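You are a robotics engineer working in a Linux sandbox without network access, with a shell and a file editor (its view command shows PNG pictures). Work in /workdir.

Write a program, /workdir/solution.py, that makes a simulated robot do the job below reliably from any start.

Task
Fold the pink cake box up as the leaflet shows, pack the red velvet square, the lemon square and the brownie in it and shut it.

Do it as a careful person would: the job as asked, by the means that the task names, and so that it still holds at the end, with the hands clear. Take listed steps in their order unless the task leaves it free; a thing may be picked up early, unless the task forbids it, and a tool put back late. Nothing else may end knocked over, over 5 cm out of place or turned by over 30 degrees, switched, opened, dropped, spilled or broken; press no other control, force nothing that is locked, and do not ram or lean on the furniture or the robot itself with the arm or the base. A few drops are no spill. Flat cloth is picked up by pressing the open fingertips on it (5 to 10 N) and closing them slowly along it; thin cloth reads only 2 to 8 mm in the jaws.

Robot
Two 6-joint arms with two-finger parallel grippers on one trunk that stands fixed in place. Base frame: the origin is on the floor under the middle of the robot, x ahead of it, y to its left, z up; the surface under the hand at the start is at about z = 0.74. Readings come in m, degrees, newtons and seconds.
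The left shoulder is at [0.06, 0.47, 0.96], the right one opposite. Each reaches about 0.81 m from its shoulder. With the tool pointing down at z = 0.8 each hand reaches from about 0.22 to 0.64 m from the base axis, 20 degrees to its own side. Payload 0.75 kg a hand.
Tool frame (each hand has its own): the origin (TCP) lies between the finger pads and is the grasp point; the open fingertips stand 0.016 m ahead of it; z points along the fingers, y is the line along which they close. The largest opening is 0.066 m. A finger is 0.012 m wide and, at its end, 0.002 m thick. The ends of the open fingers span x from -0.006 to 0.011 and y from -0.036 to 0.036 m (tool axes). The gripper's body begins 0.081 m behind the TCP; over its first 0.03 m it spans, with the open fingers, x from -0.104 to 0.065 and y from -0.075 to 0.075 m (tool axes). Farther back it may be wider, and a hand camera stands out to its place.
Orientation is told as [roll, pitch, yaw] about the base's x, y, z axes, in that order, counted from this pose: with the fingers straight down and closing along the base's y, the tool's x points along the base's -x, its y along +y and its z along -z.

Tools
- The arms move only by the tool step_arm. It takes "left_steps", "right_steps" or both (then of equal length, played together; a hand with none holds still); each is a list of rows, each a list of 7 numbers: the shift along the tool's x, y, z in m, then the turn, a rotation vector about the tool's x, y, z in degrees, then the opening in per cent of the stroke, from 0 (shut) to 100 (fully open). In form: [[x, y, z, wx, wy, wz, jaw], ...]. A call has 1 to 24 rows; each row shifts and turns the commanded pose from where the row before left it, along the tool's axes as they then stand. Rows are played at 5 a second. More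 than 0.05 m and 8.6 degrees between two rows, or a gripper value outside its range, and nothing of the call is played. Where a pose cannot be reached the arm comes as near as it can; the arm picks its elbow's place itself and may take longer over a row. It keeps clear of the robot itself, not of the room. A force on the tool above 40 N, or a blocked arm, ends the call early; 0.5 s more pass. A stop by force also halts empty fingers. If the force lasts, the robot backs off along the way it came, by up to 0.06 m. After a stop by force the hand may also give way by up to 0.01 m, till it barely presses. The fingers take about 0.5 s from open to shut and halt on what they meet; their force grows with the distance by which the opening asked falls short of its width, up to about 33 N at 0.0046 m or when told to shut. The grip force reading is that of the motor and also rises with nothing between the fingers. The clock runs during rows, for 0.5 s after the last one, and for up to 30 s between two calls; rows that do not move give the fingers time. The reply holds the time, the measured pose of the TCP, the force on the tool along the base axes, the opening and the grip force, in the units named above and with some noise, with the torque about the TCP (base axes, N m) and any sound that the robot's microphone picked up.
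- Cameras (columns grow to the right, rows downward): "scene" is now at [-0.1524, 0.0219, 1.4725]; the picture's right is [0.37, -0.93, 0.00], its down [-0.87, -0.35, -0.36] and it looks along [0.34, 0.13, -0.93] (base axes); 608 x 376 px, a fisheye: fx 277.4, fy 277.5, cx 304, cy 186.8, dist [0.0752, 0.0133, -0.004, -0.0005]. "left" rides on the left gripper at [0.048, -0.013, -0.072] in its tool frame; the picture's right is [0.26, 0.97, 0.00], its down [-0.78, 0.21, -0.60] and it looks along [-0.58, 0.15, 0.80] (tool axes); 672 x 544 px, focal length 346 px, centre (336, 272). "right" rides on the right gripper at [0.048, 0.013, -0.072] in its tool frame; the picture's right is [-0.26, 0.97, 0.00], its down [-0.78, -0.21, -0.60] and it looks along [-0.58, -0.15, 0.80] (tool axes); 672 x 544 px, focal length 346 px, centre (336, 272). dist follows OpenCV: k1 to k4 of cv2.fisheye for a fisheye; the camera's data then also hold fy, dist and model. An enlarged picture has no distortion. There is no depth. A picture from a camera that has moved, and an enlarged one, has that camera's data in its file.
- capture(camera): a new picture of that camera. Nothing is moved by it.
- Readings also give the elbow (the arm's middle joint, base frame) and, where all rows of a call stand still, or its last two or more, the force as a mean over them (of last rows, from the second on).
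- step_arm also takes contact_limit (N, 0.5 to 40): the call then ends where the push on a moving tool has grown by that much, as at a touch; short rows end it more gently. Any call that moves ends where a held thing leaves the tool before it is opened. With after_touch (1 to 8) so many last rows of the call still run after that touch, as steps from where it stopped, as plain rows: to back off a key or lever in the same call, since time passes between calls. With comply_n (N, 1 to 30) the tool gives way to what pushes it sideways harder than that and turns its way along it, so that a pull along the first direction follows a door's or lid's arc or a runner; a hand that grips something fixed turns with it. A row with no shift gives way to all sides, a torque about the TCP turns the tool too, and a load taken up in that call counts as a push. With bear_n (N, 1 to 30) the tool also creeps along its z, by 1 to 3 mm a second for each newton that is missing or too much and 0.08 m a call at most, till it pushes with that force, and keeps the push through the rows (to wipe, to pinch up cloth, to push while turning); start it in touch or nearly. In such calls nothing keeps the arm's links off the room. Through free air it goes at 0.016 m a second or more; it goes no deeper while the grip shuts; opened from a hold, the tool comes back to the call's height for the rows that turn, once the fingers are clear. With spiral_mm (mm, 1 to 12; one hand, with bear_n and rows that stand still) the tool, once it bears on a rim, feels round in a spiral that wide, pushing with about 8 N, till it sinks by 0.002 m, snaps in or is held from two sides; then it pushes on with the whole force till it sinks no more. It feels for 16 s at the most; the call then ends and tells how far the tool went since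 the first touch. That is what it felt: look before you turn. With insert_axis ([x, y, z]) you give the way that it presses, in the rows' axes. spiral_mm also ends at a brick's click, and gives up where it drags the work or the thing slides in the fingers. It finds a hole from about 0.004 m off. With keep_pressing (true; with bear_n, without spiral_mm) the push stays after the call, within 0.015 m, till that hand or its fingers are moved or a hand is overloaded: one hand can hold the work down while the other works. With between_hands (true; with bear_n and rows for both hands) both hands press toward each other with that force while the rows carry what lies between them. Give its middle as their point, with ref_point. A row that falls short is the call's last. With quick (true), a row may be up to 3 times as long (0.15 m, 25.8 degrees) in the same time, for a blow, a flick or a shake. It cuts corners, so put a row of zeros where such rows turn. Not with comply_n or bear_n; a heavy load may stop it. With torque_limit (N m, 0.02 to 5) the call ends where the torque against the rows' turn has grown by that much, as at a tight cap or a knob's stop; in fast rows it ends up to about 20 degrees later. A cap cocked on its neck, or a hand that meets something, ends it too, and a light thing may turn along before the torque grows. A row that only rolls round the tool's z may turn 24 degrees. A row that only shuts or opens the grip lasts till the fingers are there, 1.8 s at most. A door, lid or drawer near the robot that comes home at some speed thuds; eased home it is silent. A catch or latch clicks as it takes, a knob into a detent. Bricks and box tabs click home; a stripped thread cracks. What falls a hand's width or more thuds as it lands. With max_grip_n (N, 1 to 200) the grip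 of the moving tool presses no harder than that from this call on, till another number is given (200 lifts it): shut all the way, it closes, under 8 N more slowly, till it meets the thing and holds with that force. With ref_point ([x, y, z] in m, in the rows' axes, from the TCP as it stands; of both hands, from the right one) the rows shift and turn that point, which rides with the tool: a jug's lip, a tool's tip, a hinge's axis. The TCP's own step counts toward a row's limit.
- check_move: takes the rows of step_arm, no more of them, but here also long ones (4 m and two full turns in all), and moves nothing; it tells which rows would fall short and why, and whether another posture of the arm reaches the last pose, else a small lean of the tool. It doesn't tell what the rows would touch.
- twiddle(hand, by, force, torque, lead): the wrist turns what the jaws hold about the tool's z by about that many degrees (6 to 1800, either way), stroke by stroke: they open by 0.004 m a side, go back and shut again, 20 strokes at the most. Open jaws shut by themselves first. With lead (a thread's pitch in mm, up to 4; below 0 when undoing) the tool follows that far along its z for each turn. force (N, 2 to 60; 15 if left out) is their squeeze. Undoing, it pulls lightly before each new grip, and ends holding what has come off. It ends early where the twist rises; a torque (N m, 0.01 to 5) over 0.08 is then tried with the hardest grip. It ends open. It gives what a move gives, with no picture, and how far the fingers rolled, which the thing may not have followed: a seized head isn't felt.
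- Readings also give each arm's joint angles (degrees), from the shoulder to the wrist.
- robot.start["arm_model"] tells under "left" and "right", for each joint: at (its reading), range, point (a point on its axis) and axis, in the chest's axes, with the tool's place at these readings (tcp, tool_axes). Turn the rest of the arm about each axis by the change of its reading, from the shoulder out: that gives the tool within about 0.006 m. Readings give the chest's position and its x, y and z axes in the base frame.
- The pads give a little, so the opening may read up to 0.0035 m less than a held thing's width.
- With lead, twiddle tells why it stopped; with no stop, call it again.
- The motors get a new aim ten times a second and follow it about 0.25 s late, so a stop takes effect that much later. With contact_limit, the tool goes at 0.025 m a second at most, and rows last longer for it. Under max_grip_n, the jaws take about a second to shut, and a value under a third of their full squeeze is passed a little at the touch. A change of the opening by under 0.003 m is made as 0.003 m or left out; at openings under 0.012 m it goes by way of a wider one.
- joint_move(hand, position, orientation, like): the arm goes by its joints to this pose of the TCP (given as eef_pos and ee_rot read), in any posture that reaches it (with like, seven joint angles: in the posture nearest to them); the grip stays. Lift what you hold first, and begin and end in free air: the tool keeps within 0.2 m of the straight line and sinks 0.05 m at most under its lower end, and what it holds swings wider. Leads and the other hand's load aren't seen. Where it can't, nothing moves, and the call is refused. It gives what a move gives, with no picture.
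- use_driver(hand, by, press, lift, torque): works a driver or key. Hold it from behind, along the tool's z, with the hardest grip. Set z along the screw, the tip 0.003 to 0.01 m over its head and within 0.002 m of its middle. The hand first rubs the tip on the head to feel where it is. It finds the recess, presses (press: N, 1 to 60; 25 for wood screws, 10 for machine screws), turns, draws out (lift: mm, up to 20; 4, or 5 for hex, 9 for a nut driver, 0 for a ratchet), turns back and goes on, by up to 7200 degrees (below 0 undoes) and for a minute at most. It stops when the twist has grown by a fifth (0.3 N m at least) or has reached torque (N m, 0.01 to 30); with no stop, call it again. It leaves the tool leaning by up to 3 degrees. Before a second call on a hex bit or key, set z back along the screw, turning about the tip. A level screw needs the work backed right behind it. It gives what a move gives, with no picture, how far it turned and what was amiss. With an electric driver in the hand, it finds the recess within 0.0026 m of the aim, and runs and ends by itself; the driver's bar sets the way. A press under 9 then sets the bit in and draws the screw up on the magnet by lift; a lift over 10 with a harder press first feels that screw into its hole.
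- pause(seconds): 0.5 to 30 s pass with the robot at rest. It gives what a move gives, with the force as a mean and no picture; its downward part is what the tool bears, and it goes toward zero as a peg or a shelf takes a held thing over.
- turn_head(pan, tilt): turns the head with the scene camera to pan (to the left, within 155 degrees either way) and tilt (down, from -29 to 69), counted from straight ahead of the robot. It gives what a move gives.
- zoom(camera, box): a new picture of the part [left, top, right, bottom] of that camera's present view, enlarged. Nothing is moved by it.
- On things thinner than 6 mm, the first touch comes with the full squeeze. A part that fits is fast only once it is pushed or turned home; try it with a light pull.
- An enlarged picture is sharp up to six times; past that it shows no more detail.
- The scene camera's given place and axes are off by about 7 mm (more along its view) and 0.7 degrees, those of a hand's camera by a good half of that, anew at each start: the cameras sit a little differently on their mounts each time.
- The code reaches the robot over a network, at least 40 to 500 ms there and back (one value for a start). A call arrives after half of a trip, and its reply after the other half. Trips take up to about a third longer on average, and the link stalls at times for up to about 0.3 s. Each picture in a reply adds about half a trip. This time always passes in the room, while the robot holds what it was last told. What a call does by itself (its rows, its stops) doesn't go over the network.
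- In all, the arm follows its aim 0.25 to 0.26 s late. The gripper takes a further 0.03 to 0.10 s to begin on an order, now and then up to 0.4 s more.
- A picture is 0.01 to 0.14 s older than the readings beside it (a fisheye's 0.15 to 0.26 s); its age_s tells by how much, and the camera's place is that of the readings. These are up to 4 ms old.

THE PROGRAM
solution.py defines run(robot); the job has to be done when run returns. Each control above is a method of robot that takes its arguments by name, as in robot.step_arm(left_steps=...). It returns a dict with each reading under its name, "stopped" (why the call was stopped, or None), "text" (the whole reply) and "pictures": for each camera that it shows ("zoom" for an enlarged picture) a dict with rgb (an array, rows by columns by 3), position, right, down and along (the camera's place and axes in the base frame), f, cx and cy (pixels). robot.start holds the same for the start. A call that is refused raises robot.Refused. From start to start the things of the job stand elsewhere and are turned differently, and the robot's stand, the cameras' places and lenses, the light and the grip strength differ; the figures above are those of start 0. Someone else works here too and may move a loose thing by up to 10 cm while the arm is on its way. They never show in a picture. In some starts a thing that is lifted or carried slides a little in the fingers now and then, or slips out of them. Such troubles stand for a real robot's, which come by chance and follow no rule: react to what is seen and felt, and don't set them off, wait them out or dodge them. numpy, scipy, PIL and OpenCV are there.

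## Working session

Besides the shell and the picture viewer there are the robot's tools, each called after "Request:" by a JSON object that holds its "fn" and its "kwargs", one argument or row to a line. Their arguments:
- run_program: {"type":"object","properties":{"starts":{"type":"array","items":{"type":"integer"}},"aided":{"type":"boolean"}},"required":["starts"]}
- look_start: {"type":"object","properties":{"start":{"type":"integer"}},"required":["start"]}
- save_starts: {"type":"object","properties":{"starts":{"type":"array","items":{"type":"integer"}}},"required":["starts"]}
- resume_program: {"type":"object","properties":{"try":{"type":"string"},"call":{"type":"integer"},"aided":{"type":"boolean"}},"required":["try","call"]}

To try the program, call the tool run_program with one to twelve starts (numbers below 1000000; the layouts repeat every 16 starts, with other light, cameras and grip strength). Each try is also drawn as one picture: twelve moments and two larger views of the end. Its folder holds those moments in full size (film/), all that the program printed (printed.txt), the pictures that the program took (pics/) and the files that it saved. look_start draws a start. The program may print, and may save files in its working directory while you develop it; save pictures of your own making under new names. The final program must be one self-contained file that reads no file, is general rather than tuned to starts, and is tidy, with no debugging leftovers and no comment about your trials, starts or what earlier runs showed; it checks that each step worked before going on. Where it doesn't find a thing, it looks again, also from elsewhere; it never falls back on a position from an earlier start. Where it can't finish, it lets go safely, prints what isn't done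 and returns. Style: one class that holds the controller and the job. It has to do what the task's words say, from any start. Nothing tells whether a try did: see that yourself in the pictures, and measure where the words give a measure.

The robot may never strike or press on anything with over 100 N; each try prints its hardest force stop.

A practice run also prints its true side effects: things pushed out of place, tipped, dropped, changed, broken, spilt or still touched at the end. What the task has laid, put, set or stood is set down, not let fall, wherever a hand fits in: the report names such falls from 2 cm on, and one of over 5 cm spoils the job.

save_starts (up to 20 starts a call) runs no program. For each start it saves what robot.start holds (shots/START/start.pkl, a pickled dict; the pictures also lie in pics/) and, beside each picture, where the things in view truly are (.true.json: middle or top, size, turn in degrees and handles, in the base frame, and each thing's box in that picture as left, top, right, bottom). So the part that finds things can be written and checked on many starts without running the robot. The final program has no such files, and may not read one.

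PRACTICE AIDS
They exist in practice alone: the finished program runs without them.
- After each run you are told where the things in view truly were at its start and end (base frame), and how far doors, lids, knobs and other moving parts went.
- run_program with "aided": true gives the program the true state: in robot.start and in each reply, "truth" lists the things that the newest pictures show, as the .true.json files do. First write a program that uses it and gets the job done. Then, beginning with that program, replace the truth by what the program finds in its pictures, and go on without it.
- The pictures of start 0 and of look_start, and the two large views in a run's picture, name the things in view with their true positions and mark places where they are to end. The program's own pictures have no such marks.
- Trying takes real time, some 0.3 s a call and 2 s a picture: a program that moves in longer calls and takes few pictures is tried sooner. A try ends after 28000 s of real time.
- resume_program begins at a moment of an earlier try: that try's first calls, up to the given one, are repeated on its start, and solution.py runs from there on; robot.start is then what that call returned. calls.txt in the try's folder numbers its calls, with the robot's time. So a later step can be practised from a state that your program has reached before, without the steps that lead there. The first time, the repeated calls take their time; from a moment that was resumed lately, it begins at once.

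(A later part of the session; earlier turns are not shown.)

```bash
cd /workdir && cat src/p3_eyes.py src/p6_job.py
```

```text
    # ------------------------------------------------------------------ hand cameras

    def hand_view(self, hand):
        picture = self.robot.capture(camera=hand)['pictures'][hand]
        return SimpleNamespace(hand=hand, q=self.joints(hand), rgb=picture['rgb'], given=pinhole(picture))

    def hand_camera(self, view, errors=None):
        p, R = self.actual(view.hand, view.q, errors)[:2]
        offset, axes = self.arm[view.hand].camera
        return view.given._replace(p=p + R @ offset, R=R @ axes)

    def find_camera_mount(self, hand, views):
        """Place a hand's camera relative to the fingertips, by the open fingers' outlines in its pictures."""
        image = blur(np.median([view.rgb.max(2) for view in views], 0), .8)
        given = views[0].given
        guess = given._replace(p=np.array([.0483, -.0128 * SIDE[hand], -.0728]),
                               R=self.nominal(hand, views[0].q)[1].T @ given.R)
        X, along = [], []
        for g in (1, -1):
            for corner, slope in (([-.0027, g * .0333, .016], [-.351, g * .0955, -1]),
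                                  ([.0071, g * .0355, .016], [.202, g * .4385, -1])):
                X += [np.add(corner, np.multiply(slope, d)) for d in np.linspace(.002, .04, 12)]
                along += [slope] * 12
            X += [[x, g * .0333, .016] for x in np.linspace(-.001, .005, 6)]
            along += [U] * 6
        X = np.array(X)
        inside = np.column_stack([np.full(len(X), .002), np.sign(X[:, 1]) * .0345, X[:, 2] - .004])

        def contrast(uv):
            v = sample(image, uv)
            return (v[:, 4:] - v[:, :-4]) * (v[:, :-4] < 100)

        cam = fit_edges(guess, X, np.array(along), X - inside, contrast, (45, 30, 15, 8, 4, 3), [.004] * 6).cam
        self.arm[hand].camera = (cam.p - TIP, cam.R)

    def locate_camera(self, view):
        """Fit a hand camera's pose in the box frame (in metres) to the outline of the flat blank."""
        rgb = blur(view.rgb, .8)
        pink = rgb[..., 0] - rgb[..., 1]
        square = np.ones((9, 9), 'u1')
        dark = cv2.dilate(cv2.morphologyEx(np.uint8(rgb.max(2) < 75), cv2.MORPH_OPEN, square), square).astype('f4')
        clear = panel_at(CUTS.p + 6 * CUTS.normal) < 0
        X, out = (CUTS.p[clear] + UP * CARD / 2) / 1000, CUTS.normal[clear]

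        def contrast(uv):
            v = sample(pink, uv)
            seen = (uv > 3).all(2) & (uv < np.subtract(pink.shape[::-1], 3)).all(2) & (sample(dark, uv) == 0)
            return (v[:, :-4] - v[:, 4:]) * seen[:, 2:-2]

        origin, axes = self.box_frame()
        cam = self.hand_camera(view)
        guess = cam._replace(p=axes.T @ (cam.p - origin), R=axes.T @ cam.R)
        return fit_edges(guess, X, np.cross(out, UP), out, contrast, (60, 50, 40, 30, 20, 14, 8, 5, 4, 4),
                         [.02] * 3 + [.12] * 3)

    def survey(self):
        """Measure the arms' errors and the blank's pose from both hands' pictures of the flat blank."""
        views = []
        place = np.r_[np.clip(self.box[0], .34, .40), self.box[1], 0]
        for k, (u, v, z, roll, pitch, spin) in enumerate(SURVEY):
            way = Way(np.array([u, v, z], float), from_rpy([roll, pitch, 0]) @ turn(UP, spin), STROKE)
            if k == 0:
                self.fly(BOTH, way, 150, place)
            else:
                self.play({hand: self.line(hand, [self.to_base(hand, way, place)], 25, 5) for hand in BOTH}, 1)
            self.settle(BOTH)
            views += [self.hand_view(hand) for hand in BOTH]
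        for hand in BOTH:
            self.find_camera_mount(hand, [view for view in views if view.hand == hand])
        fits = [(view, self.locate_camera(view)) for view in views]
        floor = np.diag([.0005] * 3 + [.002] * 3) ** 2
        fits = [(view, fit.cam, np.linalg.cholesky(np.linalg.inv(fit.covariance + floor)).T)
                for view, fit in fits if fit.matched > max(70, .85 * fit.found)]
        if min(sum(view.hand == hand for view, _, _ in fits) for hand in BOTH) < 5:
            return False

        def residuals(x):
            errors = dict(zip(BOTH, x[3:].reshape(2, -1)))
            origin, axes = self.box_frame(x[:3])
            terms = [e / ARM_SPREAD for e in errors.values()]
            for view, seen, weight in fits:
                cam = self.hand_camera(view, errors[view.hand])
                terms.append(weight @ np.r_[axes.T @ (cam.p - origin) - seen.p, logm(axes.T @ cam.R @ seen.R.T)])
            return np.concatenate(terms)

        x = np.r_[self.box, np.zeros(2 * len(ARM_SPREAD))]
        for tolerance in (1000, 30, 6, 3, 2, 2):
            r = residuals(x)
            J = np.column_stack([(residuals(x + e * 1e-5) - r) / 1e-5 for e in np.eye(len(x))])
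            weighted = J.T / np.hypot(1, r / tolerance)
            x = x - np.linalg.solve(weighted @ J, weighted @ r)
        if np.std(residuals(x)) > 2:
            return False
        self.box = x[:3]
        for hand, errors in zip(BOTH, x[3:].reshape(2, -1)):
            self.arm[hand].errors = errors
        return True

    # ------------------------------------------------------------------ head camera

    def head_view(self, point, half_width, half_height=None):
        """An enlarged picture around a point in the base frame; its size is in pixels of the plain view."""
        eye = self.head.fisheye
        ray = pinhole(eye).R.T @ (point - eye['position'])
        K = np.array([[eye['f'], 0, eye['cx']], [0, eye['fy'], eye['cy']], [0, 0, 1]])
        centre = cv2.fisheye.distortPoints((ray[:2] / ray[2])[None, None], K, np.array(eye['dist']))[0, 0]
        half = np.array([half_width, half_height or half_width])
        box = np.r_[centre - half, centre + half].astype(int).tolist()
        picture = self.robot.zoom(camera='scene', box=box)['pictures']['zoom']
        return SimpleNamespace(rgb=picture['rgb'], given=pinhole(picture))

    def head_camera(self, view, error=None):
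        """The view's camera, shifted and turned about the work place by its measured error."""
        error = self.head.error if error is None else error
        pivot = np.array([WORK_PLACE[0] + .05, 0, TABLE])
        Q = expm(error[3:])
        return view.given._replace(p=pivot + Q @ (view.given.p - pivot) + error[:3], R=Q @ view.given.R)

    def box_view(self):
        """A picture of the box with its pinkness and how much each pixel counts."""
        origin, axes = self.box_frame()
        view = self.head_view(origin + axes @ [.04, 0, .02], 64 if len(self.locked) == 2 else 86)
        view.pink, view.weight = pinkness(view.rgb)
        edge = project(self.head_camera(view), PLATFORM_EDGE[[0, -1]] + .01 * U) / 2
        cv2.fillConvexPoly(view.weight, np.int32([*edge, *edge[::-1] + (0, 999)]), 0)
        view.glare = halved(np.clip((blur(view.rgb[..., 0], .8) - 200) / 25, 0, 1))
        if self.head.backdrop:
            earlier, masks = self.head.backdrop
            pixels = np.dstack(np.meshgrid(*(np.arange(1., n, 2) for n in view.rgb.shape[1::-1])))
            pink, bright = cv2.split(sample(masks, project(earlier, view.given.p + rays(view.given, pixels)) / 2))
            view.weight *= (1 - pink) * (1 - bright * view.glare * (1 - view.pink))
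            view.pink = np.maximum(view.pink, view.glare * (1 - bright))
        return view

    def draw_box(self, cam, box, angles, shape):
        origin, axes = self.box_frame(box)
        return draw_card(cam._replace(p=axes.T @ (cam.p - origin) * 1000, R=axes.T @ cam.R), angles, shape)

    def find_blank(self):
        """Find the flat blank anywhere on the table before the robot."""
        view = self.head_view(np.array([.42, 0, TABLE]), 150, 90)
        cells = table_grid(4)
        pink = sample(pinkness(view.rgb)[0], project(self.head_camera(view), cells) / 2)
        pink = cv2.copyMakeBorder(pink, *[63] * 4, cv2.BORDER_CONSTANT, value=0)
        offsets = np.dstack(np.mgrid[-252:253:4, -252:253:4])
        best = (0,)
        for heading in range(-88, 90, 2):
            shape = np.float32(panel_at(offsets @ turn(UP, heading)[:2, :2]) >= 0)
            template = 1.5 * shape - .5 * cv2.dilate(shape, disc(13))
            _, score, _, (col, row) = cv2.minMaxLoc(cv2.matchTemplate(pink, template, cv2.TM_CCORR) / shape.sum())
            best = max(best, (score, *cells[row, col, :2], np.radians(heading)))
        if best[0] < .7:
            return False
        self.box = np.array(best[1:])
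        return True

    def align_head_camera(self, view):
        """Correct the head camera so that it shows the flat blank where the hands' cameras found it."""
        def model(error):
            return self.draw_box(self.head_camera(view, error), self.box, {}, view.pink.shape)

        self.head.error = descend(model, view, np.zeros(6), np.zeros(6), np.array([.015] * 3 + [.012] * 3),
                                  np.array([.001, .001, .003, .01, .01, .005]), (10, 8, 4, 4, 2, 1.2, 1.2))
        beside = cv2.dilate(model(self.head.error), disc(9)) < .1
        masks = np.float32(np.dstack([view.pink > .3, halved(view.rgb[..., 0]) > 175]) & beside[..., None])
        self.head.backdrop = (view.given, cv2.dilate(masks, disc(5)))

    def track(self, view):
        """Fit the box's pose and hinge angles to a picture; tell the share of the box that doesn't match."""
        cam = self.head_camera(view)
        prior = np.r_[self.box, [self.expected.get(n, self.angle[n]) for n in HINGES]]
        spread = np.r_[.02, .02, .1, [25 if n in self.expected else 2 if n in ('back', 'lid') else 6 for n in HINGES]]
        steps = np.r_[.001, .001, .008, [1 if n in ('back', 'lid') or 'outer' in n else 2 for n in HINGES]]

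        def model(x):
            return self.draw_box(cam, x[:3], dict(zip(HINGES, x[3:])), view.pink.shape)

        def cost(x):
            wrong = np.minimum(blur((model(x) - view.pink) * view.weight, 1.5) ** 2, .3)
            return wrong.sum() + 2 * np.log1p(((x - prior) / spread) ** 2).sum()

        def scan(x, names):
            for k, name in enumerate(HINGES, 3):
                if name in names:
                    x = min([x] + [np.r_[x[:k], a, x[k + 1:]] for a in range(0, 112, 3)], key=cost)
            return x

        stiff = np.r_[1, 1, 1, [.1 if n in ('back', 'lid') else .01 for n in HINGES]]
        x = descend(model, view, prior, prior, spread * stiff, steps, (10, 6, 3))
        x = descend(model, view, scan(x, ['front', *self.expected]), prior, spread / 4, steps, (4, 2))
        x = descend(model, view, scan(x, self.expected), prior, spread, steps, (2, 1.2, 1.2))
        drawn = model(x)
        wrong = np.abs(blur((drawn - view.pink) * view.weight, 1.5)) * (cv2.dilate(drawn, disc(11)) > .5) > .5
        return x, wrong.sum() / max(drawn.sum(), 1)

    def side_view(self):
        """The middle of a hand camera's picture from beside the box."""
        self.fly('left', Way(np.array([0., 180, 177]), leaning(0, 40, y=U), STROKE), 177)
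        view = self.hand_view('left')
        self.rest('left')
        cam = self.hand_camera(view)
        zoom = 600 / cam.f
        shift = 280 - zoom * project(cam, self.box_frame()[0] + .05 * UP)
        view.cam = cam._replace(f=zoom * cam.f, centre=zoom * cam.centre + shift)
        view.pink, view.weight = pinkness(cv2.warpAffine(view.rgb, np.c_[zoom * np.eye(2), shift], (560, 560)))
        return view

    def measure_lid(self, view):
        """Fit the lid and its flap to a view from the side; from the head, a lid ajar looks shut."""
        def model(x):
            angles = {**self.angle, 'front': 90, 'back': 90, 'lid': x[3], 'flap': x[4]}
            return self.draw_box(view.cam._replace(p=view.cam.p + x[:3]), self.box, angles, view.pink.shape)

        starts = [np.r_[ZERO, lid, flap] for lid, flap in ((90, 90), (72, 100), (47, 58), (20, 58))]
        fits = [descend(model, view, x, x, np.r_[[.005] * 3, 15, 15], np.r_[[.001] * 3, 1, 2], (6, 3, 1.5))
                for x in starts]
        x = min(fits, key=lambda x: np.abs((model(x) - view.pink) * view.weight).sum())
        self.angle.update(back=90, lid=x[3], flap=x[4])

    def view_with_cakes(self):
        """Like box_view, but the cakes in the picture are noted and don't count."""
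        view = self.box_view()
        cam = self.head_camera(view)
        self.spot_cakes(cam, blur(view.rgb, 1))
        for name, pose in self.cakes.items():
            corners = np.vstack([cake_outline(pose, z, CAKE_HALF + 5) for z in (0, CAKES[name].height + CARD)])
            cv2.fillConvexPoly(view.weight, cv2.convexHull(np.int32(project(cam, corners) / 2)), 0)
        return view

    def search_box(self, view):
        """The pose, within a hand's width of the last one, at which the box as it is folded matches best."""
        cam, angles = self.head_camera(view), {**self.angle, **self.expected}
        poses = self.box + np.mgrid[-6:7, -6:7, -3:4].reshape(3, -1).T * [.02, .02, .17]
        gain = (2 * view.pink - 1) * view.weight
        return max(poses, key=lambda pose: (self.draw_box(cam, pose, angles, gain.shape) * gain).sum())

    def look(self):
        """With the hands at rest, see where the box stands and how far each hinge is folded."""
        self.rest()
        for hand in BOTH:
            if np.linalg.norm(self.reached(hand).p - self.aim(hand).p) > 10:
                self.anchor(hand)
        view = self.view_with_cakes()
        x, misfit = self.track(view)
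        if misfit > .04:
            self.box = self.search_box(view)
            x, misfit = min((x, misfit), self.track(self.view_with_cakes()), key=lambda fit: fit[1])
        if misfit > .15:
            raise Trouble('the box does not look as it should')
        self.box, self.angle = x[:3], dict(zip(HINGES, x[3:]))
        if self.expected.get('lid', 0) > 45:
            self.measure_lid(self.side_view())
        self.expected = {}

    # ------------------------------------------------------------------ the job

    def attempt(self, action, *arguments):
        """Do one action, get free if it goes wrong, and look at the result."""
        try:
            action(*arguments)
        except (Trouble, self.robot.Refused) as trouble:
            print(f'{action.__name__}: {trouble}')
            self.back_off()
        self.look()

    def make_room(self):
        """Set aside the cakes that lie where the walls are to be folded."""
        for _ in range(8):
            self.find_cakes()
            name = self.cake_in_the_way()
            if not name:
                return
            self.attempt(self.park_cake, name)
        raise Trouble('the cakes are in the way of the folding')

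    def ensure(self, goal, next_action, tries):
        """Do what next_action() names, until it names nothing more."""
        for _ in range(tries):
            if len(self.locked) < 2:
                self.make_room()
            action = next_action()
            if not action:
                return
            self.attempt(*action)
        if next_action():
            raise Trouble(goal)

    def strayed(self, distance, degrees):
        gap = self.box - WORK_PLACE
        return np.hypot(*gap[:2]) * 1000 > distance or abs(np.degrees(gap[2])) > degrees

    def get_bearings(self):
        for hand in BOTH:
            self.anchor(hand)
        self.rest()
        self.reply = self.robot.turn_head(pan=0, tilt=50)
        self.head.fisheye = self.robot.capture(camera='scene')['pictures']['scene']
        for _ in range(3):
            if not self.find_blank():
                continue
            surveyed = self.survey()
            self.rest()
            if surveyed:
                view = self.box_view()
                self.align_head_camera(view)
                if self.track(view)[1] < .02:
                    return
            self.head.error, self.head.backdrop = np.zeros(6), None
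        raise Trouble('the flat box was not found')

    def next_for_front(self):
        if self.angle['front'] < 55:
            if self.strayed(15, 5):
                return self.slide_blank,
            return (self.prise_front,) if self.angle['front'] < 15 else (self.squeeze_front,)

    def next_for_back(self):
        if self.angle['back'] < 60:
            if self.angle['back'] < 20 and self.strayed(13, 4):
                return self.slide_blank,
            return (self.prise_wing,) if self.angle['right wing'] < 11 else (self.roll_back,)

    def next_for_ears(self):
        for hand in BOTH:
            if min(self.angle[hand + ' front ear'], self.angle[hand + ' back ear']) < EAR_IN:
                return (self.slide_blank,) if self.strayed(20, 6) else (self.fold_ears, hand)

    def next_for_sides(self):
        for hand in ('right', 'left'):
            if self.angle[hand + ' outer'] > 80 and (self.clicked[hand] or self.pressed[hand] > 1):
                self.locked.add(hand)
            else:
                self.locked.discard(hand)
                if self.angle[hand + ' outer'] > 80:
                    return self.seat_tab, hand
                if not self.locked and self.strayed(20, 6):
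                    return self.slide_blank,
                if self.angle[hand + ' outer'] > 18:
                    return self.roll_side, hand
                return (self.prise_side, hand) if self.side_edge(hand)[2] < 6 else (self.lift_side, hand)

    def next_for_lid_parts(self):
        if self.strayed(12, 4):
            return self.shift_box,
        if self.angle['front'] < 85:
            return self.stand_front,
        if self.angle['flap'] < 45:
            return self.fold_flap,
        if min(self.angle['left wing'], self.angle['right wing']) < 40:
            return self.fold_wings,

    def next_for_packing(self):
        self.find_cakes()
        for name, cake in CAKES.items():
            u, v, _ = self.in_box(self.cakes[name])
            if abs(u - 4) > 12 or abs(v - 54 * cake.slot) > 16:
                if not cake.slot and np.ptp(self.outer_cakes()) < 112:
                    return self.spread_cakes,
                return self.pack_cake, name

    def next_for_shutting(self):
        if self.angle['lid'] > 60:
            return None
        if self.strayed(12, 4) and self.angle['back'] < 80:
            return self.shift_box,
        if min(self.angle['left wing'], self.angle['right wing']) < 88:
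            return self.tuck_wings,
        return self.shut_lid,

    def raise_front(self):
        self.ensure('the front wall is not up', self.next_for_front, 12)

    def raise_back(self):
        self.ensure('the back wall is not up', self.next_for_back, 12)

    def turn_ears_in(self):
        self.ensure('the ears are not folded in', self.next_for_ears, 7)

    def lock_sides(self):
        self.ensure('the side walls are not locked', self.next_for_sides, 18)

    def fold_lid_parts(self):
        self.ensure('the tuck flap and the wings are not folded', self.next_for_lid_parts, 10)

    def pack_cakes(self):
        self.ensure('the cakes are not packed', self.next_for_packing, 12)

    def shut(self):
        for _ in range(3):
            self.ensure('the lid is not shut', self.next_for_shutting, 6)
            self.attempt(self.press_lid)
            if self.angle['lid'] > 82:
                return
        raise Trouble('the lid does not stay shut')

    def steps(self):
        return [self.get_bearings, self.raise_front, self.raise_back, self.turn_ears_in, self.lock_sides,
                self.fold_lid_parts, self.pack_cakes, self.shut]

    def run(self):
        try:
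            for step in self.steps():
                step()
        except (Trouble, self.robot.Refused) as trouble:
            print('Not done:', trouble)


def run(robot):
    CakeBoxJob(robot).run()
```

```bash
cd /workdir && cat src/p4_fold.py
```

```text
    # ------------------------------------------------------------------ ways of handling the card

    def expect(self, changes):
        """Note the hinge angles that the next look should find if the step works."""
        self.expected.update(changes)

    def pinch(self, name, at, R, angles, lead=0., force=ZERO, moment=0., jaw=0.):
        """The waypoint that holds a panel at a place of the flat blank, turned ahead of it by `lead`."""
        Q, t = panel_poses({**self.angle, **angles})[name]
        axis = Q @ PANELS[name].axis
        return Way(Q @ [*at, CARD / 2] + t, turn(axis, lead) @ Q @ R, jaw, np.array(force, float), axis * moment)

    def take_hold(self, hands, way, height, grip):
        """Come along the open fingers to the waypoint and pinch there."""
        plans = dict(self.each(hands, way))
        self.fly(hands, lambda hand: drawn_back(plans[hand], 38), height)
        self.go(hands, lambda hand: [plans[hand]], step=10, hold=1)
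        self.settle(hands, rounds=2)
        self.set_jaws(hands, 0, 5, max_grip_n=grip)

    def pin_floor(self, hand, u=2, v=52, lean=-16):
        """Hold the floor down with both fingertips; return the call that takes the hand away again."""
        jaw = 26 if hand in self.locked else STROKE

        def way(z, v=v, force=0):
            R = leaning(lean, 0, x=U + .6 * V * (v > 200))
            return Way(np.array([u - z / 4, v, z]), R, jaw, -force * UP)

        self.fly(hand, way(85, 230), 90)
        self.go(hand, [way(85), way(14)], step=20, hold=1)
        self.settle(hand, 2)
        self.go(hand, [way(3.5), way(3.5, force=16)], step=4, hold=2)
        return lambda: self.go(hand, [way(4), way(20), way(85), way(85, 230)], step=20)

    def feel_table(self, hand):
        """Touch the table from 6 mm above it; return by how much it is higher than reckoned."""
        self.settle(hand, 2)
        here = self.aim(hand)
        self.go(hand, [here._replace(p=here.p - 9 * UP, force=-2 * UP)], step=2, hold=2)
        height = self.reached(hand).p[2] - here.p[2] + 6
        self.go(hand, [here._replace(p=here.p + height * UP)], step=3)
        return height

    def carry_box(self, way):
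        """Take both hands, each at way(hand, heading of the box), and the box with them to the work place."""
        gap = WORK_PLACE - self.box
        count = int((np.hypot(*gap[:2]) * 1000 + abs(gap[2]) * 140) / 5) + 1
        places = [self.box + gap * (k + 1) / count for k in range(count)]
        self.box = WORK_PLACE.copy()
        self.play({hand: self.line(hand, [self.to_base(hand, way(hand, place[2]), place) for place in places], 25, 8)
                   for hand in BOTH}, 2)
        lag = {hand: self.aim(hand).p - self.reached(hand).p for hand in BOTH}

        def beyond(hand):
            goal = way(hand, 0)
            return [goal._replace(p=goal.p + [lag[hand][0], (lag[hand][1] - lag[OTHER[hand]][1]) / 2, 0])]

        self.go(BOTH, beyond, step=3, hold=2)

    def straddle(self, hands, edge, out, R, span, press):
        """Set one finger against a panel's edge and let the other bear behind its crease.

        Return the call that rolls hands about the bearing finger. Each of its stages gives the roll, the
        opening (None to squeeze), the moment on the crease, the share of the press and the height.
        """
        hinge = np.cross(out, UP)
        edge = np.array([*edge, 4.9 * abs(R[2, 0])])
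        level = -np.degrees(CARD / span)
        bearing = -press * (UP + out / 6)

        def beyond_edge(hand, finger):
            now = self.reached(hand)
            return (now.p - edge) @ out + finger * abs(now.R[:, 1] @ out) * self.opening(hand) / 2

        def nudge(gap, z, roll=-6, share=0.):
            Q = turn(hinge, roll)
            half = Q @ out * span / 2
            return Way(edge + z * UP + out * gap - half, Q @ R, span,
                       bearing * share, np.cross(half, .8 * press * share * UP) / 1000)

        def rolled(hand, roll, jaw=None, moment=0., share=1., z=0):
            Q = turn(hinge, roll + level)
            half = Q @ out * (jaw or self.opening(hand)) / 2
            return Way(edge + out * heel[hand] + (CARD + z + 2 * sind(roll)) * UP + half, Q @ R, jaw or span - 17,
                       bearing * share, np.cross(half, press * share * UP) / 1000 + moment * hinge)

        def roll(hands, stages, ang=2, **options):
            self.go(hands, lambda hand: [rolled(hand, *stage) for stage in stages], step=10, ang=ang, **options)
            return all(self.opening(hand) > span - 13 for hand in heel)

        self.fly(hands, nudge(6, 7), 85)
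        self.settle(hands, .8)
        self.go(hands, [nudge(6, 0), nudge(-3, 0)], step=2, hold=1)
        self.go(hands, lambda hand: [nudge(beyond_edge(hand, 1), 0, level, k) for k in (.2, 1)], ang=2, hold=2)
        heel = {hand: beyond_edge(hand, -1) for hand, _ in self.each(hands, None)}
        return roll

    def prise(self, hands, edge, out, R, span, top, moment):
        """Lift a flat panel by squeezing its edge. That hold is slight, so two hands take a deeper one in turn."""
        roll = self.straddle(hands, edge, out, R, span, 16)
        holding, at = roll(hands, [(0,)], hold=4, max_grip_n=8), 0
        if hands == BOTH:
            holding = holding and roll(hands, [(7, None, moment / 2)])
            for hand in BOTH:
                holding = holding and roll(hand, [(7, STROKE), (0, STROKE)], hold=1)
                holding = holding and roll(hand, [(0, None, moment / 2)], hold=3)
        while holding and at < top:
            at += 8
            holding = roll(hands, [(at, None, moment * min(1, at / 15), np.interp(at, [16, 40], [1, .5]))],
                           max_grip_n=min(7 + at / 4, 12))
        roll(hands, [(.7 * at, None, 0, .4), (.4 * at, None, 0, .3),
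                     (.4 * at, span, 0, 0, 1), (.3 * at, STROKE, 0, 0, 4), (.2 * at, STROKE, 0, 0, 70)], 3)

    # ------------------------------------------------------------------ the leaflet's steps

    def slide_blank(self):
        """Slide the blank to the work place under the fingertips of both hands."""
        spot = (70, 95, 2) if self.angle['back'] < 20 else (0, 142, 2)

        def way(hand, heading=self.box[2], force=8):
            R = expm(-SIDE[hand] * heading * UP) @ leaning(0, 16, x=-U)
            return touching(spot, R, -UP, force=-force * UP)

        self.fly(BOTH, lambda hand: drawn_back(way(hand), 14), 100)
        self.settle(BOTH, 2)
        self.go(BOTH, lambda hand: [way(hand, force=0), way(hand)], step=4, hold=2)
        self.carry_box(way)
        self.rise(BOTH, 25)

    def shift_box(self):
        """Move the standing box by its side walls."""
        def way(z, jaw):
            return Way(np.array([0, 104.5, z]), leaning(-12, 4, x=-U), jaw)

        self.take_hold(BOTH, way(42, 33), 90, 15)
        self.go(BOTH, [way(45, 0)])
        self.carry_box(lambda *_: way(45, 0))
        self.go(BOTH, [way(42, 0)], hold=1)
        self.let_go(BOTH, 33, 50)

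    def prise_front(self):
        self.expect({'front': 21})
        self.prise(BOTH, (-102, 90), -U, leaning(0, 20, y=U), 63, 48, .2)

    def squeeze_front(self):
        """Fold the raised front wall far over by shutting the jaws on it."""
        now = self.angle['front']
        self.expect({'front': 68})
        roll = self.straddle(BOTH, (-44 - 58 * cosd(now), 90), -U, leaning(0, 20, y=U), 58 * cosd(now) + 9, 9)
        roll(BOTH, [(a, 1 + 58 * cosd(now + (90 - now) * k), .2)
                    for a, k in ((6, 0), (14, .15), (22, .35), (28, .55), (32, .75), (36, 1))], hold=3, max_grip_n=20)
        roll(BOTH, [(24, 6, 0, .6), (12, 20, 0, .4), (4, 40, 0, 0, 2), (0, 50, 0, 0, 70)], 4)

    def prise_wing(self):
        now = self.angle['right wing']
        self.expect({'right wing': now + 8})
        self.prise('right', (151, 97.2 + 47.8 * cosd(now)), V, leaning(-37, 0, y=V), 55, 32, .15)

    def roll_back(self):
        """Take the lid by its right wing and swing it, and the back wall with it, far over the floor."""
        top = 148
        self.expect({'back': 78, 'right wing': 10, 'front': self.angle['front']})

        def way(a, load=1.):
            skew = np.interp(a, [10, 60, 110, 150], [8, 32, 32, 22])
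            force = [np.interp(a, [5, 20, 60, 75, 90, 105, 125, 150], f) * load for f in (
                [0, -1.5, -4.5, -4.5, -3.5, -2, -1, 0], [0] * 8, [0, 4, 0, -5, -11, -12, -10, -8])]
            angles = {'back': a, 'lid': np.interp(a, [0, 20, 110, 150], [0, 5, 6, 12]) * load,
                      'left wing': np.interp(a, [10, 30, 60, 90, 150], [53, 42, 28, 12, -30])}
            return self.pinch('left wing', (140, 119), frame((-sind(skew), -cosd(skew), 0), UP), angles, force=force)

        def scoop(u, v, z):
            return touching((u, v, z), leaning(0, 46, y=UP), -UP, 46)

        unpin = self.pin_floor('left', -2, -10, -20)
        self.fly('right', scoop(150, 156, 5), 70)
        self.settle('right', .8)
        self.go('right', [scoop(150, 149, 3.5), scoop(150, 138, 3.5), scoop(148, 130, 10), scoop(144, 124, 20),
                          scoop(142, 116, 20)], step=3)
        self.go('right', [way(10, 0)], step=3, hold=5, max_grip_n=20)
        self.go('right', [way(a) for a in (15, *range(20, 91, 10))], step=8, ang=4, hold=1)
        unpin()
        self.go('right', [way(a) for a in np.linspace(98, top, 8)], step=8, ang=4, hold=1)
        self.go('right', [way(a, max(.15, (a - 95) / (top - 95))) for a in np.linspace(top - 8, 96, 7)], step=8, ang=4)
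        self.let_go('right', STROKE, 80)

    def sweep_ear(self, hand, wall):
        """Sweep an ear inward with the shut fingertips."""
        g, leans = (-1, [6, 6, 10]) if wall == 'front' else (1, [12, 0, -8])
        self.expect({f'{hand} {wall} ear': 70, wall: self.angle[wall]})

        def way(a, r=29, gap=0, force=0.):
            Q, t = panel_poses({wall: self.angle[wall] + 6 * cosd(a) * (gap == 0)})[wall]
            normal = Q @ [0, -sind(a), cosd(a)]
            p = Q @ [62 * g, 105 + r * cosd(a), CARD / 2 + r * sind(a)] + t - normal * (CARD / 2 + gap)
            R = leaning(np.interp(a, [0, 70, 150], leans), 42, x=-U)
            return touching(p, R, normal * [1, 1, 0], force=normal * force)

        self.fly(hand, way(0, 56, 20), 70)
        self.go(hand, [way(0, 29, 16)], step=10)
        self.go(hand, [way(a, force=2.5 * min(1, a / 15)) for a in range(0, 136, 15)], step=5, hold=1)
        self.go(hand, [way(a) for a in (120, 105, 90, 75)] + [way(65, 29, 8), way(65, 45, 45)], step=8)

    def fold_ears(self, hand):
        unpin = self.pin_floor(OTHER[hand])
        for wall in ('front', 'back'):
            if self.angle[f'{hand} {wall} ear'] < EAR_IN:
                self.sweep_ear(hand, wall)
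        unpin()

    def side_edge(self, hand):
        """Where the free edge of a side's inner wall is."""
        return side_point(*(self.angle[f'{hand} {part}'] for part in ('outer', 'top', 'inner')), 54.6)[0]

    def prise_side(self, hand):
        self.expect({hand + ' inner': self.angle[hand + ' inner'] + 9, hand + ' outer': 0})
        self.prise(hand, (-22, self.side_edge(hand)[1]), V, leaning(-16, 0, y=V), 59, 32, .2)

    def lift_side(self, hand):
        """Scoop a side up from below with one finger, so that it stays part way up."""
        self.expect({hand + ' outer': 29, hand + ' inner': 12})

        def way(v, z, lean=38, force=ZERO):
            return touching((-20, v, z), leaning(3, lean, x=-U), -UP, STROKE, force)

        def swung(a):
            r = np.interp(a, [10, 40], [109, 102])
            return way(108 + r * cosd(a), r * sind(a), np.interp(a, [0, 30, 80], [38, 44, 34]),
                       (0, -2 * sind(a), 2 * cosd(a)))

        unpin = self.pin_floor(OTHER[hand])
        self.fly(hand, way(238, 6), 70)
        table = self.feel_table(hand)
        self.go(hand, [way(235, table + 2)], step=3)
        self.settle(hand, .7)
        self.go(hand, [way(230, table + 2), way(224, table + 2.5, force=-V), way(222, table + 8, force=UP - 2 * V),
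                       way(218, 18, force=2 * UP - 2 * V)], step=3, hold=1)
        if self.reached(hand).p[1] > self.aim(hand).p[1] + 4:
            raise Trouble('the finger did not get under the side wall')
        self.go(hand, [swung(a) for a in range(14, 75, 6)], step=6, hold=1)
        self.go(hand, [way(108 + 102 * cosd(a), 102 * sind(a)) for a in (60, 45, 30)] + [way(250, 70)], step=15)
        unpin()

    def roll_side(self, hand):
        """Stand the outer wall up, roll the inner wall over the ears and squeeze the two together."""
        outer, top, inner = (self.angle[f'{hand} {part}'] for part in ('outer', 'top', 'inner'))
        self.expect({hand + ' outer': 90, hand + ' top': 88, hand + ' inner': 92, 'front': self.angle['front']})

        def way(outer, top, inner, r, force=3, gap=0, lean=None):
            """One finger on the inner wall; once that has turned over, the other backs the outer wall."""
            p, normal = side_point(outer, top, inner, r, gap)
            bend = outer + top + inner
            if lean is None:
                lean = min(np.interp(bend, [100, 180, 220], [36, 26, 10]) + max(0, 80 - outer) * (bend > 125), 42)
            R = leaning(np.interp(bend, [165, 235], [0, -27]), lean, x=-U)
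            outward = np.array([0, sind(outer), -cosd(outer)])
            slack = np.interp(bend, [120, 180, 270], [12, 4, 1.4]) + gap
            rim = (108 * V + 58 * np.cross(U, outward) + slack * outward - p) @ R
            jaw = max(((108 * V - p) @ outward + slack) / (R[:, 1] @ outward), (rim[1] + .1 * rim[2]) * (lean < 0))
            jaw = np.clip(jaw, 0, STROKE) * (bend > 125)
            return Way(p + R[:, 1] * (jaw / 2 + np.interp(bend, [140, 220], [2.2, 0])), R, jaw, normal * force)

        def squeeze(top, inner, lean):
            return way(90, top, inner, 47, 0, 0, lean)._replace(jaw=0)

        if top + inner < 70:
            # A push close to the creases, against the ears' spring, breaks the top one; else the inner takes all.
            stages = [(outer, top, inner, 68, 0, 14), (outer, top, inner, 42, 0, 12), (outer, top, inner, 42, 0, 1),
                      (outer + 10, top + 4, inner + 3, 40, 1), (max(55, outer + 10), 5, 18, 30, 2), (70, 4, 16, 14, 2),
                      (82, 3, 16, 4, 2), (97, 6, 22, 4, 3), (102, 12, 32, 6, 4), (102, 28, 36, 7, 5),
                      (98, 48, 36, 10, 5), (90, 62, 36, 30, 3)]
        else:
            half = (top + inner) / 2
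            stages = [(outer, half, half, 46, 0, 14), (outer, half, half, 46, 0, 4),
                      ((outer + 85) / 2, half, half, 47, 1)]
        self.clicked[hand], self.pressed[hand] = False, 0
        unpin = self.pin_floor(OTHER[hand])
        self.fly(hand, way(*stages[0]), 90)
        self.go(hand, [way(*stage) for stage in stages[1:] + [(88, 78, 38, 46)]], step=6, hold=1)
        unpin()
        # With the wrist leaning inward, the closing jaws also lift the tab over the floor.
        self.go(hand, [way(88, 92, 42, 47), way(88, 100, 46, 47, 1, 0, 0), way(90, 102, 54, 47, 0, 0, -13)],
                step=4, ang=3)
        self.go(hand, [squeeze(84, 82, -13)], step=3, hold=5, max_grip_n=200)
        self.go(hand, [squeeze(72, 108, -2)], step=3, ang=2, hold=2)
        home = squeeze(90, 90, -2)
        for grip, force in ((10, 14), (17, 22), (24, 28)):
            self.go(hand, [home._replace(p=home.p - 2 * UP, force=-force * UP)], step=2, hold=4, max_grip_n=grip)
            if self.clicked[hand]:
                break
        self.go(hand, [home], hold=1)
        # A wall that isn't locked springs open between the fingers and would lift the box with them.
        unpin = None if self.clicked[hand] else self.pin_floor(OTHER[hand])
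        self.set_jaws(hand, 40, 3)
        self.rise(hand, 100)
        if unpin:
            unpin()

    def seat_tab(self, hand):
        """Press on a side wall's top until its tab clicks into the slot."""
        def way(z, force=0):
            return Way(np.array([0., 101, z]), leaning(-10, 0, x=V), 0, -force * UP)

        self.expect({hand + ' outer': 90})
        self.pressed[hand] += 1
        self.fly(hand, way(75), 90)
        self.settle(hand)
        self.go(hand, [way(67), way(62, 10)], step=2, hold=2)
        for force in (16, 22, 27, 31):
            if not self.clicked[hand]:
                self.go(hand, [way(60, force)], hold=3)
        self.go(hand, [way(62), way(90)], step=10)

    def stand_front(self):
        """Bring the front wall upright, where the ears' friction keeps it."""
        now = self.angle['front']
        self.expect({'front': 90})

        def way(a, *load, **jaw):
            return self.pinch('front', (-77, 30), frame((cosd(12), -sind(12), 0), UP), {'front': a}, *load, **jaw)

        self.take_hold('left', way(now, 8, jaw=36), 110, 200)
        self.go('left', [way(now + 5, 5, -5 * UP, .1), way(max(80, now + 5), 7, -10 * UP, .3),
                         way(88, 8, -10 * UP, .35)], step=5, ang=3, hold=2)
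        self.go('left', [way(85, 0, -3 * UP)])
        self.let_go('left', 20, 50)

    def fold_flap(self):
        """Bend the tuck flap over with both hands; it is left springy, which later holds the lid shut."""
        now, top, rest = self.angle['flap'], 118, 65
        self.expect({'flap': 61, 'back': self.angle['back']})

        def way(a, load=0., jaw=0):
            return self.pinch('flap', (218, 70), frame((-cosd(70), -sind(70), 0), UP), {'flap': a},
                              6 * load, (-1, 0, -4) if load else ZERO, .18 * load, jaw)

        self.take_hold(BOTH, way(now, jaw=40), 150, 30)
        self.go(BOTH, [way(a, min(1, (a - now) / 20)) for a in np.linspace(now + 6, top, 15)], step=8, ang=4, hold=1)
        self.go(BOTH, [way(rest + k * (top - rest), k) for k in (.75, .5, .25, .01)], step=8, ang=4)
        self.let_go(BOTH, 15, 60)

    def fold_wings(self):
        """Bend both wings past square, one after the other, while the other hand steadies the lid."""
        top, rest = 104, 56
        self.expect({'left wing': 54, 'right wing': 54, 'back': self.angle['back']})

        def way(a, load=0., jaw=0):
            return self.pinch('left wing', (146, 126), frame((-cosd(44), -sind(44), 0), -UP), {'left wing': a},
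                              5 * load, (-1, 0, -3) if load else ZERO, .15 * load, jaw)

        self.take_hold(BOTH, lambda hand: way(self.angle[hand + ' wing'], jaw=40), 130, 25)
        self.go(BOTH, lambda hand: [way(a, 1) for a in np.linspace(self.angle[hand + ' wing'], rest, 5)[1:]],
                step=8, ang=4, hold=1)
        for hand in BOTH:
            self.go(hand, [way(a, 1) for a in np.linspace(rest + 8, top, 5)], step=8, ang=4, hold=1)
            self.go(hand, [way(rest + k * (top - rest), k) for k in (.75, .5, .25, .01)], step=8, ang=4)
        self.let_go(BOTH, 15, 60)

    def tuck_wings(self):
        """Fold the wings flat on the lid, so that they stay square to it, and raise the lid by them."""
        R = frame((-sind(14), -cosd(14), 0), UP)
        self.expect({'left wing': 100, 'right wing': 100, 'lid': 6})

        def way(a, gap=0., push=0., **angles):
            normal = np.array([0, -sind(a), cosd(a)])
            p = np.array([149, 97.2 + 36 * cosd(a), CARD / 2 + 36 * sind(a)]) - normal * (CARD / 2 + gap)
            jaw = np.clip(p[2] - np.interp(a, [100, 125, 165], [-8, -4, 0]), 0, STROKE)
            Q, t = panel_poses({**self.angle, **angles})['lid']
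            return Way(Q @ (p - UP * jaw / 2) + t, Q @ R, jaw, Q @ (normal * [1, 1, 0]) * push)

        def beside(v, height, jaw):
            Q, t = panel_poses({'back': 89, 'lid': 2})['lid']
            return Way(Q @ [149, v, height] + t, Q @ R, jaw)

        now = {hand: self.angle[hand + ' wing'] for hand in BOTH}
        self.fly(BOTH, lambda hand: drawn_back(way(now[hand], 1), 25), 130)
        self.go(BOTH, lambda hand: [drawn_back(way(now[hand], 1), 3)], step=8)
        self.settle(BOTH, rounds=2)
        self.go(BOTH, lambda hand: [way(a, 0, 3.5 * min(1, (a - now[hand]) / 30))
                                    for a in np.linspace(now[hand] + 8, 160, 11)], step=6, hold=1, max_grip_n=200)
        self.set_jaws(BOTH, 0, 5)
        back = self.angle['back']
        self.go(BOTH, [way(172, back=back + k * (90 - back), lid=lid)._replace(jaw=0, force=-U - 6 * UP)
                       for k, lid in ((.3, 8), (.65, 12), (1, 11), (.95, 2))], step=8, hold=1)
        self.angle['back'] = 90
        self.go(BOTH, [beside(63, 10, 26), beside(68, 25, STROKE)], step=4, hold=2)
        self.go(BOTH, [beside(135, 25, STROKE)], step=15)

    def shut_lid(self):
        """Straddle the lid's front crease, curl the flap in and steer it down behind the front wall."""
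        flap, start = self.angle['flap'], self.angle['back'] + self.angle['lid'] - 90
        self.expect({'lid': 85, 'flap': 95})

        def along(a):
            return np.array([-sind(a), 0, cosd(a)])

        def on_lid(lid, r, gap):
            return np.array([44, 68, 59.4]) + (84.2 - r) * along(lid) + gap * along(lid - 90)

        def way(outer, inner, force):
            du, _, dz = inner - outer
            R = turn(V, -np.degrees(np.arctan2(dz, du))) @ leaning(0, 29, y=U)
            return Way((outer + inner) / 2 - 4.9 * R[:, 0], R, np.hypot(du, dz), -force * UP)

        def steer(lid, flap, r_flap, r_lid, force, gap=CARD / 2):
            """One finger on the flap and one on the lid, each that far from the crease between them."""
            outer = on_lid(lid, 0, 0) + r_flap * along(lid + flap) + gap * along(lid + flap - 90)
            return way(outer, on_lid(lid, r_lid, gap), force)

        def push(lid, r, force, gap=CARD / 2):
            return way(on_lid(lid, r, gap) - 64 * U, on_lid(lid, r, gap), force)

        self.fly(BOTH, steer(start, flap, 32, -3, 0, 13), 190)
        self.settle(BOTH, rounds=2)
        # The wide straddle keeps the two fingers' pushes in balance, so that the light box doesn't slide.
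        self.go(BOTH, [steer(*stage) for stage in (
            (start, flap + 10, 32, 2, 1), (start + 3, 88, 35, 16, 2), (start + 7, 105, 38, 28, 3),
            (start + 12, 119, 40, 40, 3), (28, 119, 41, 50, 4), (38, 119, 41, 57, 5), (45, 119, 41, 57, 5),
            (51, 119, 39, 57, 5), (57, 117, 35, 53, 5), (67, 104, 24, 46, 4))], step=5, hold=1, max_grip_n=200)
        self.go(BOTH, [push(69, 44, 4), push(80, 42, 6), push(90, 40, 9)], step=4, hold=2)
        self.go(BOTH, [push(90, 40, 0), push(90, 40, 0, 15), push(90, 40, 0, 60)], step=6)

    def press_lid(self):
        def way(z, force=0):
            return touching((-26, 55, z), leaning(0, 16, x=-U), -UP, 0, -force * UP)

        self.expect({'lid': 90})
        self.fly(BOTH, way(95), 115)
        self.settle(BOTH, rounds=2)
        self.go(BOTH, [way(72), way(58, 5), way(57, 9)], step=3, hold=3)
        self.go(BOTH, [way(60, 1), way(70), way(100)], step=5)
```

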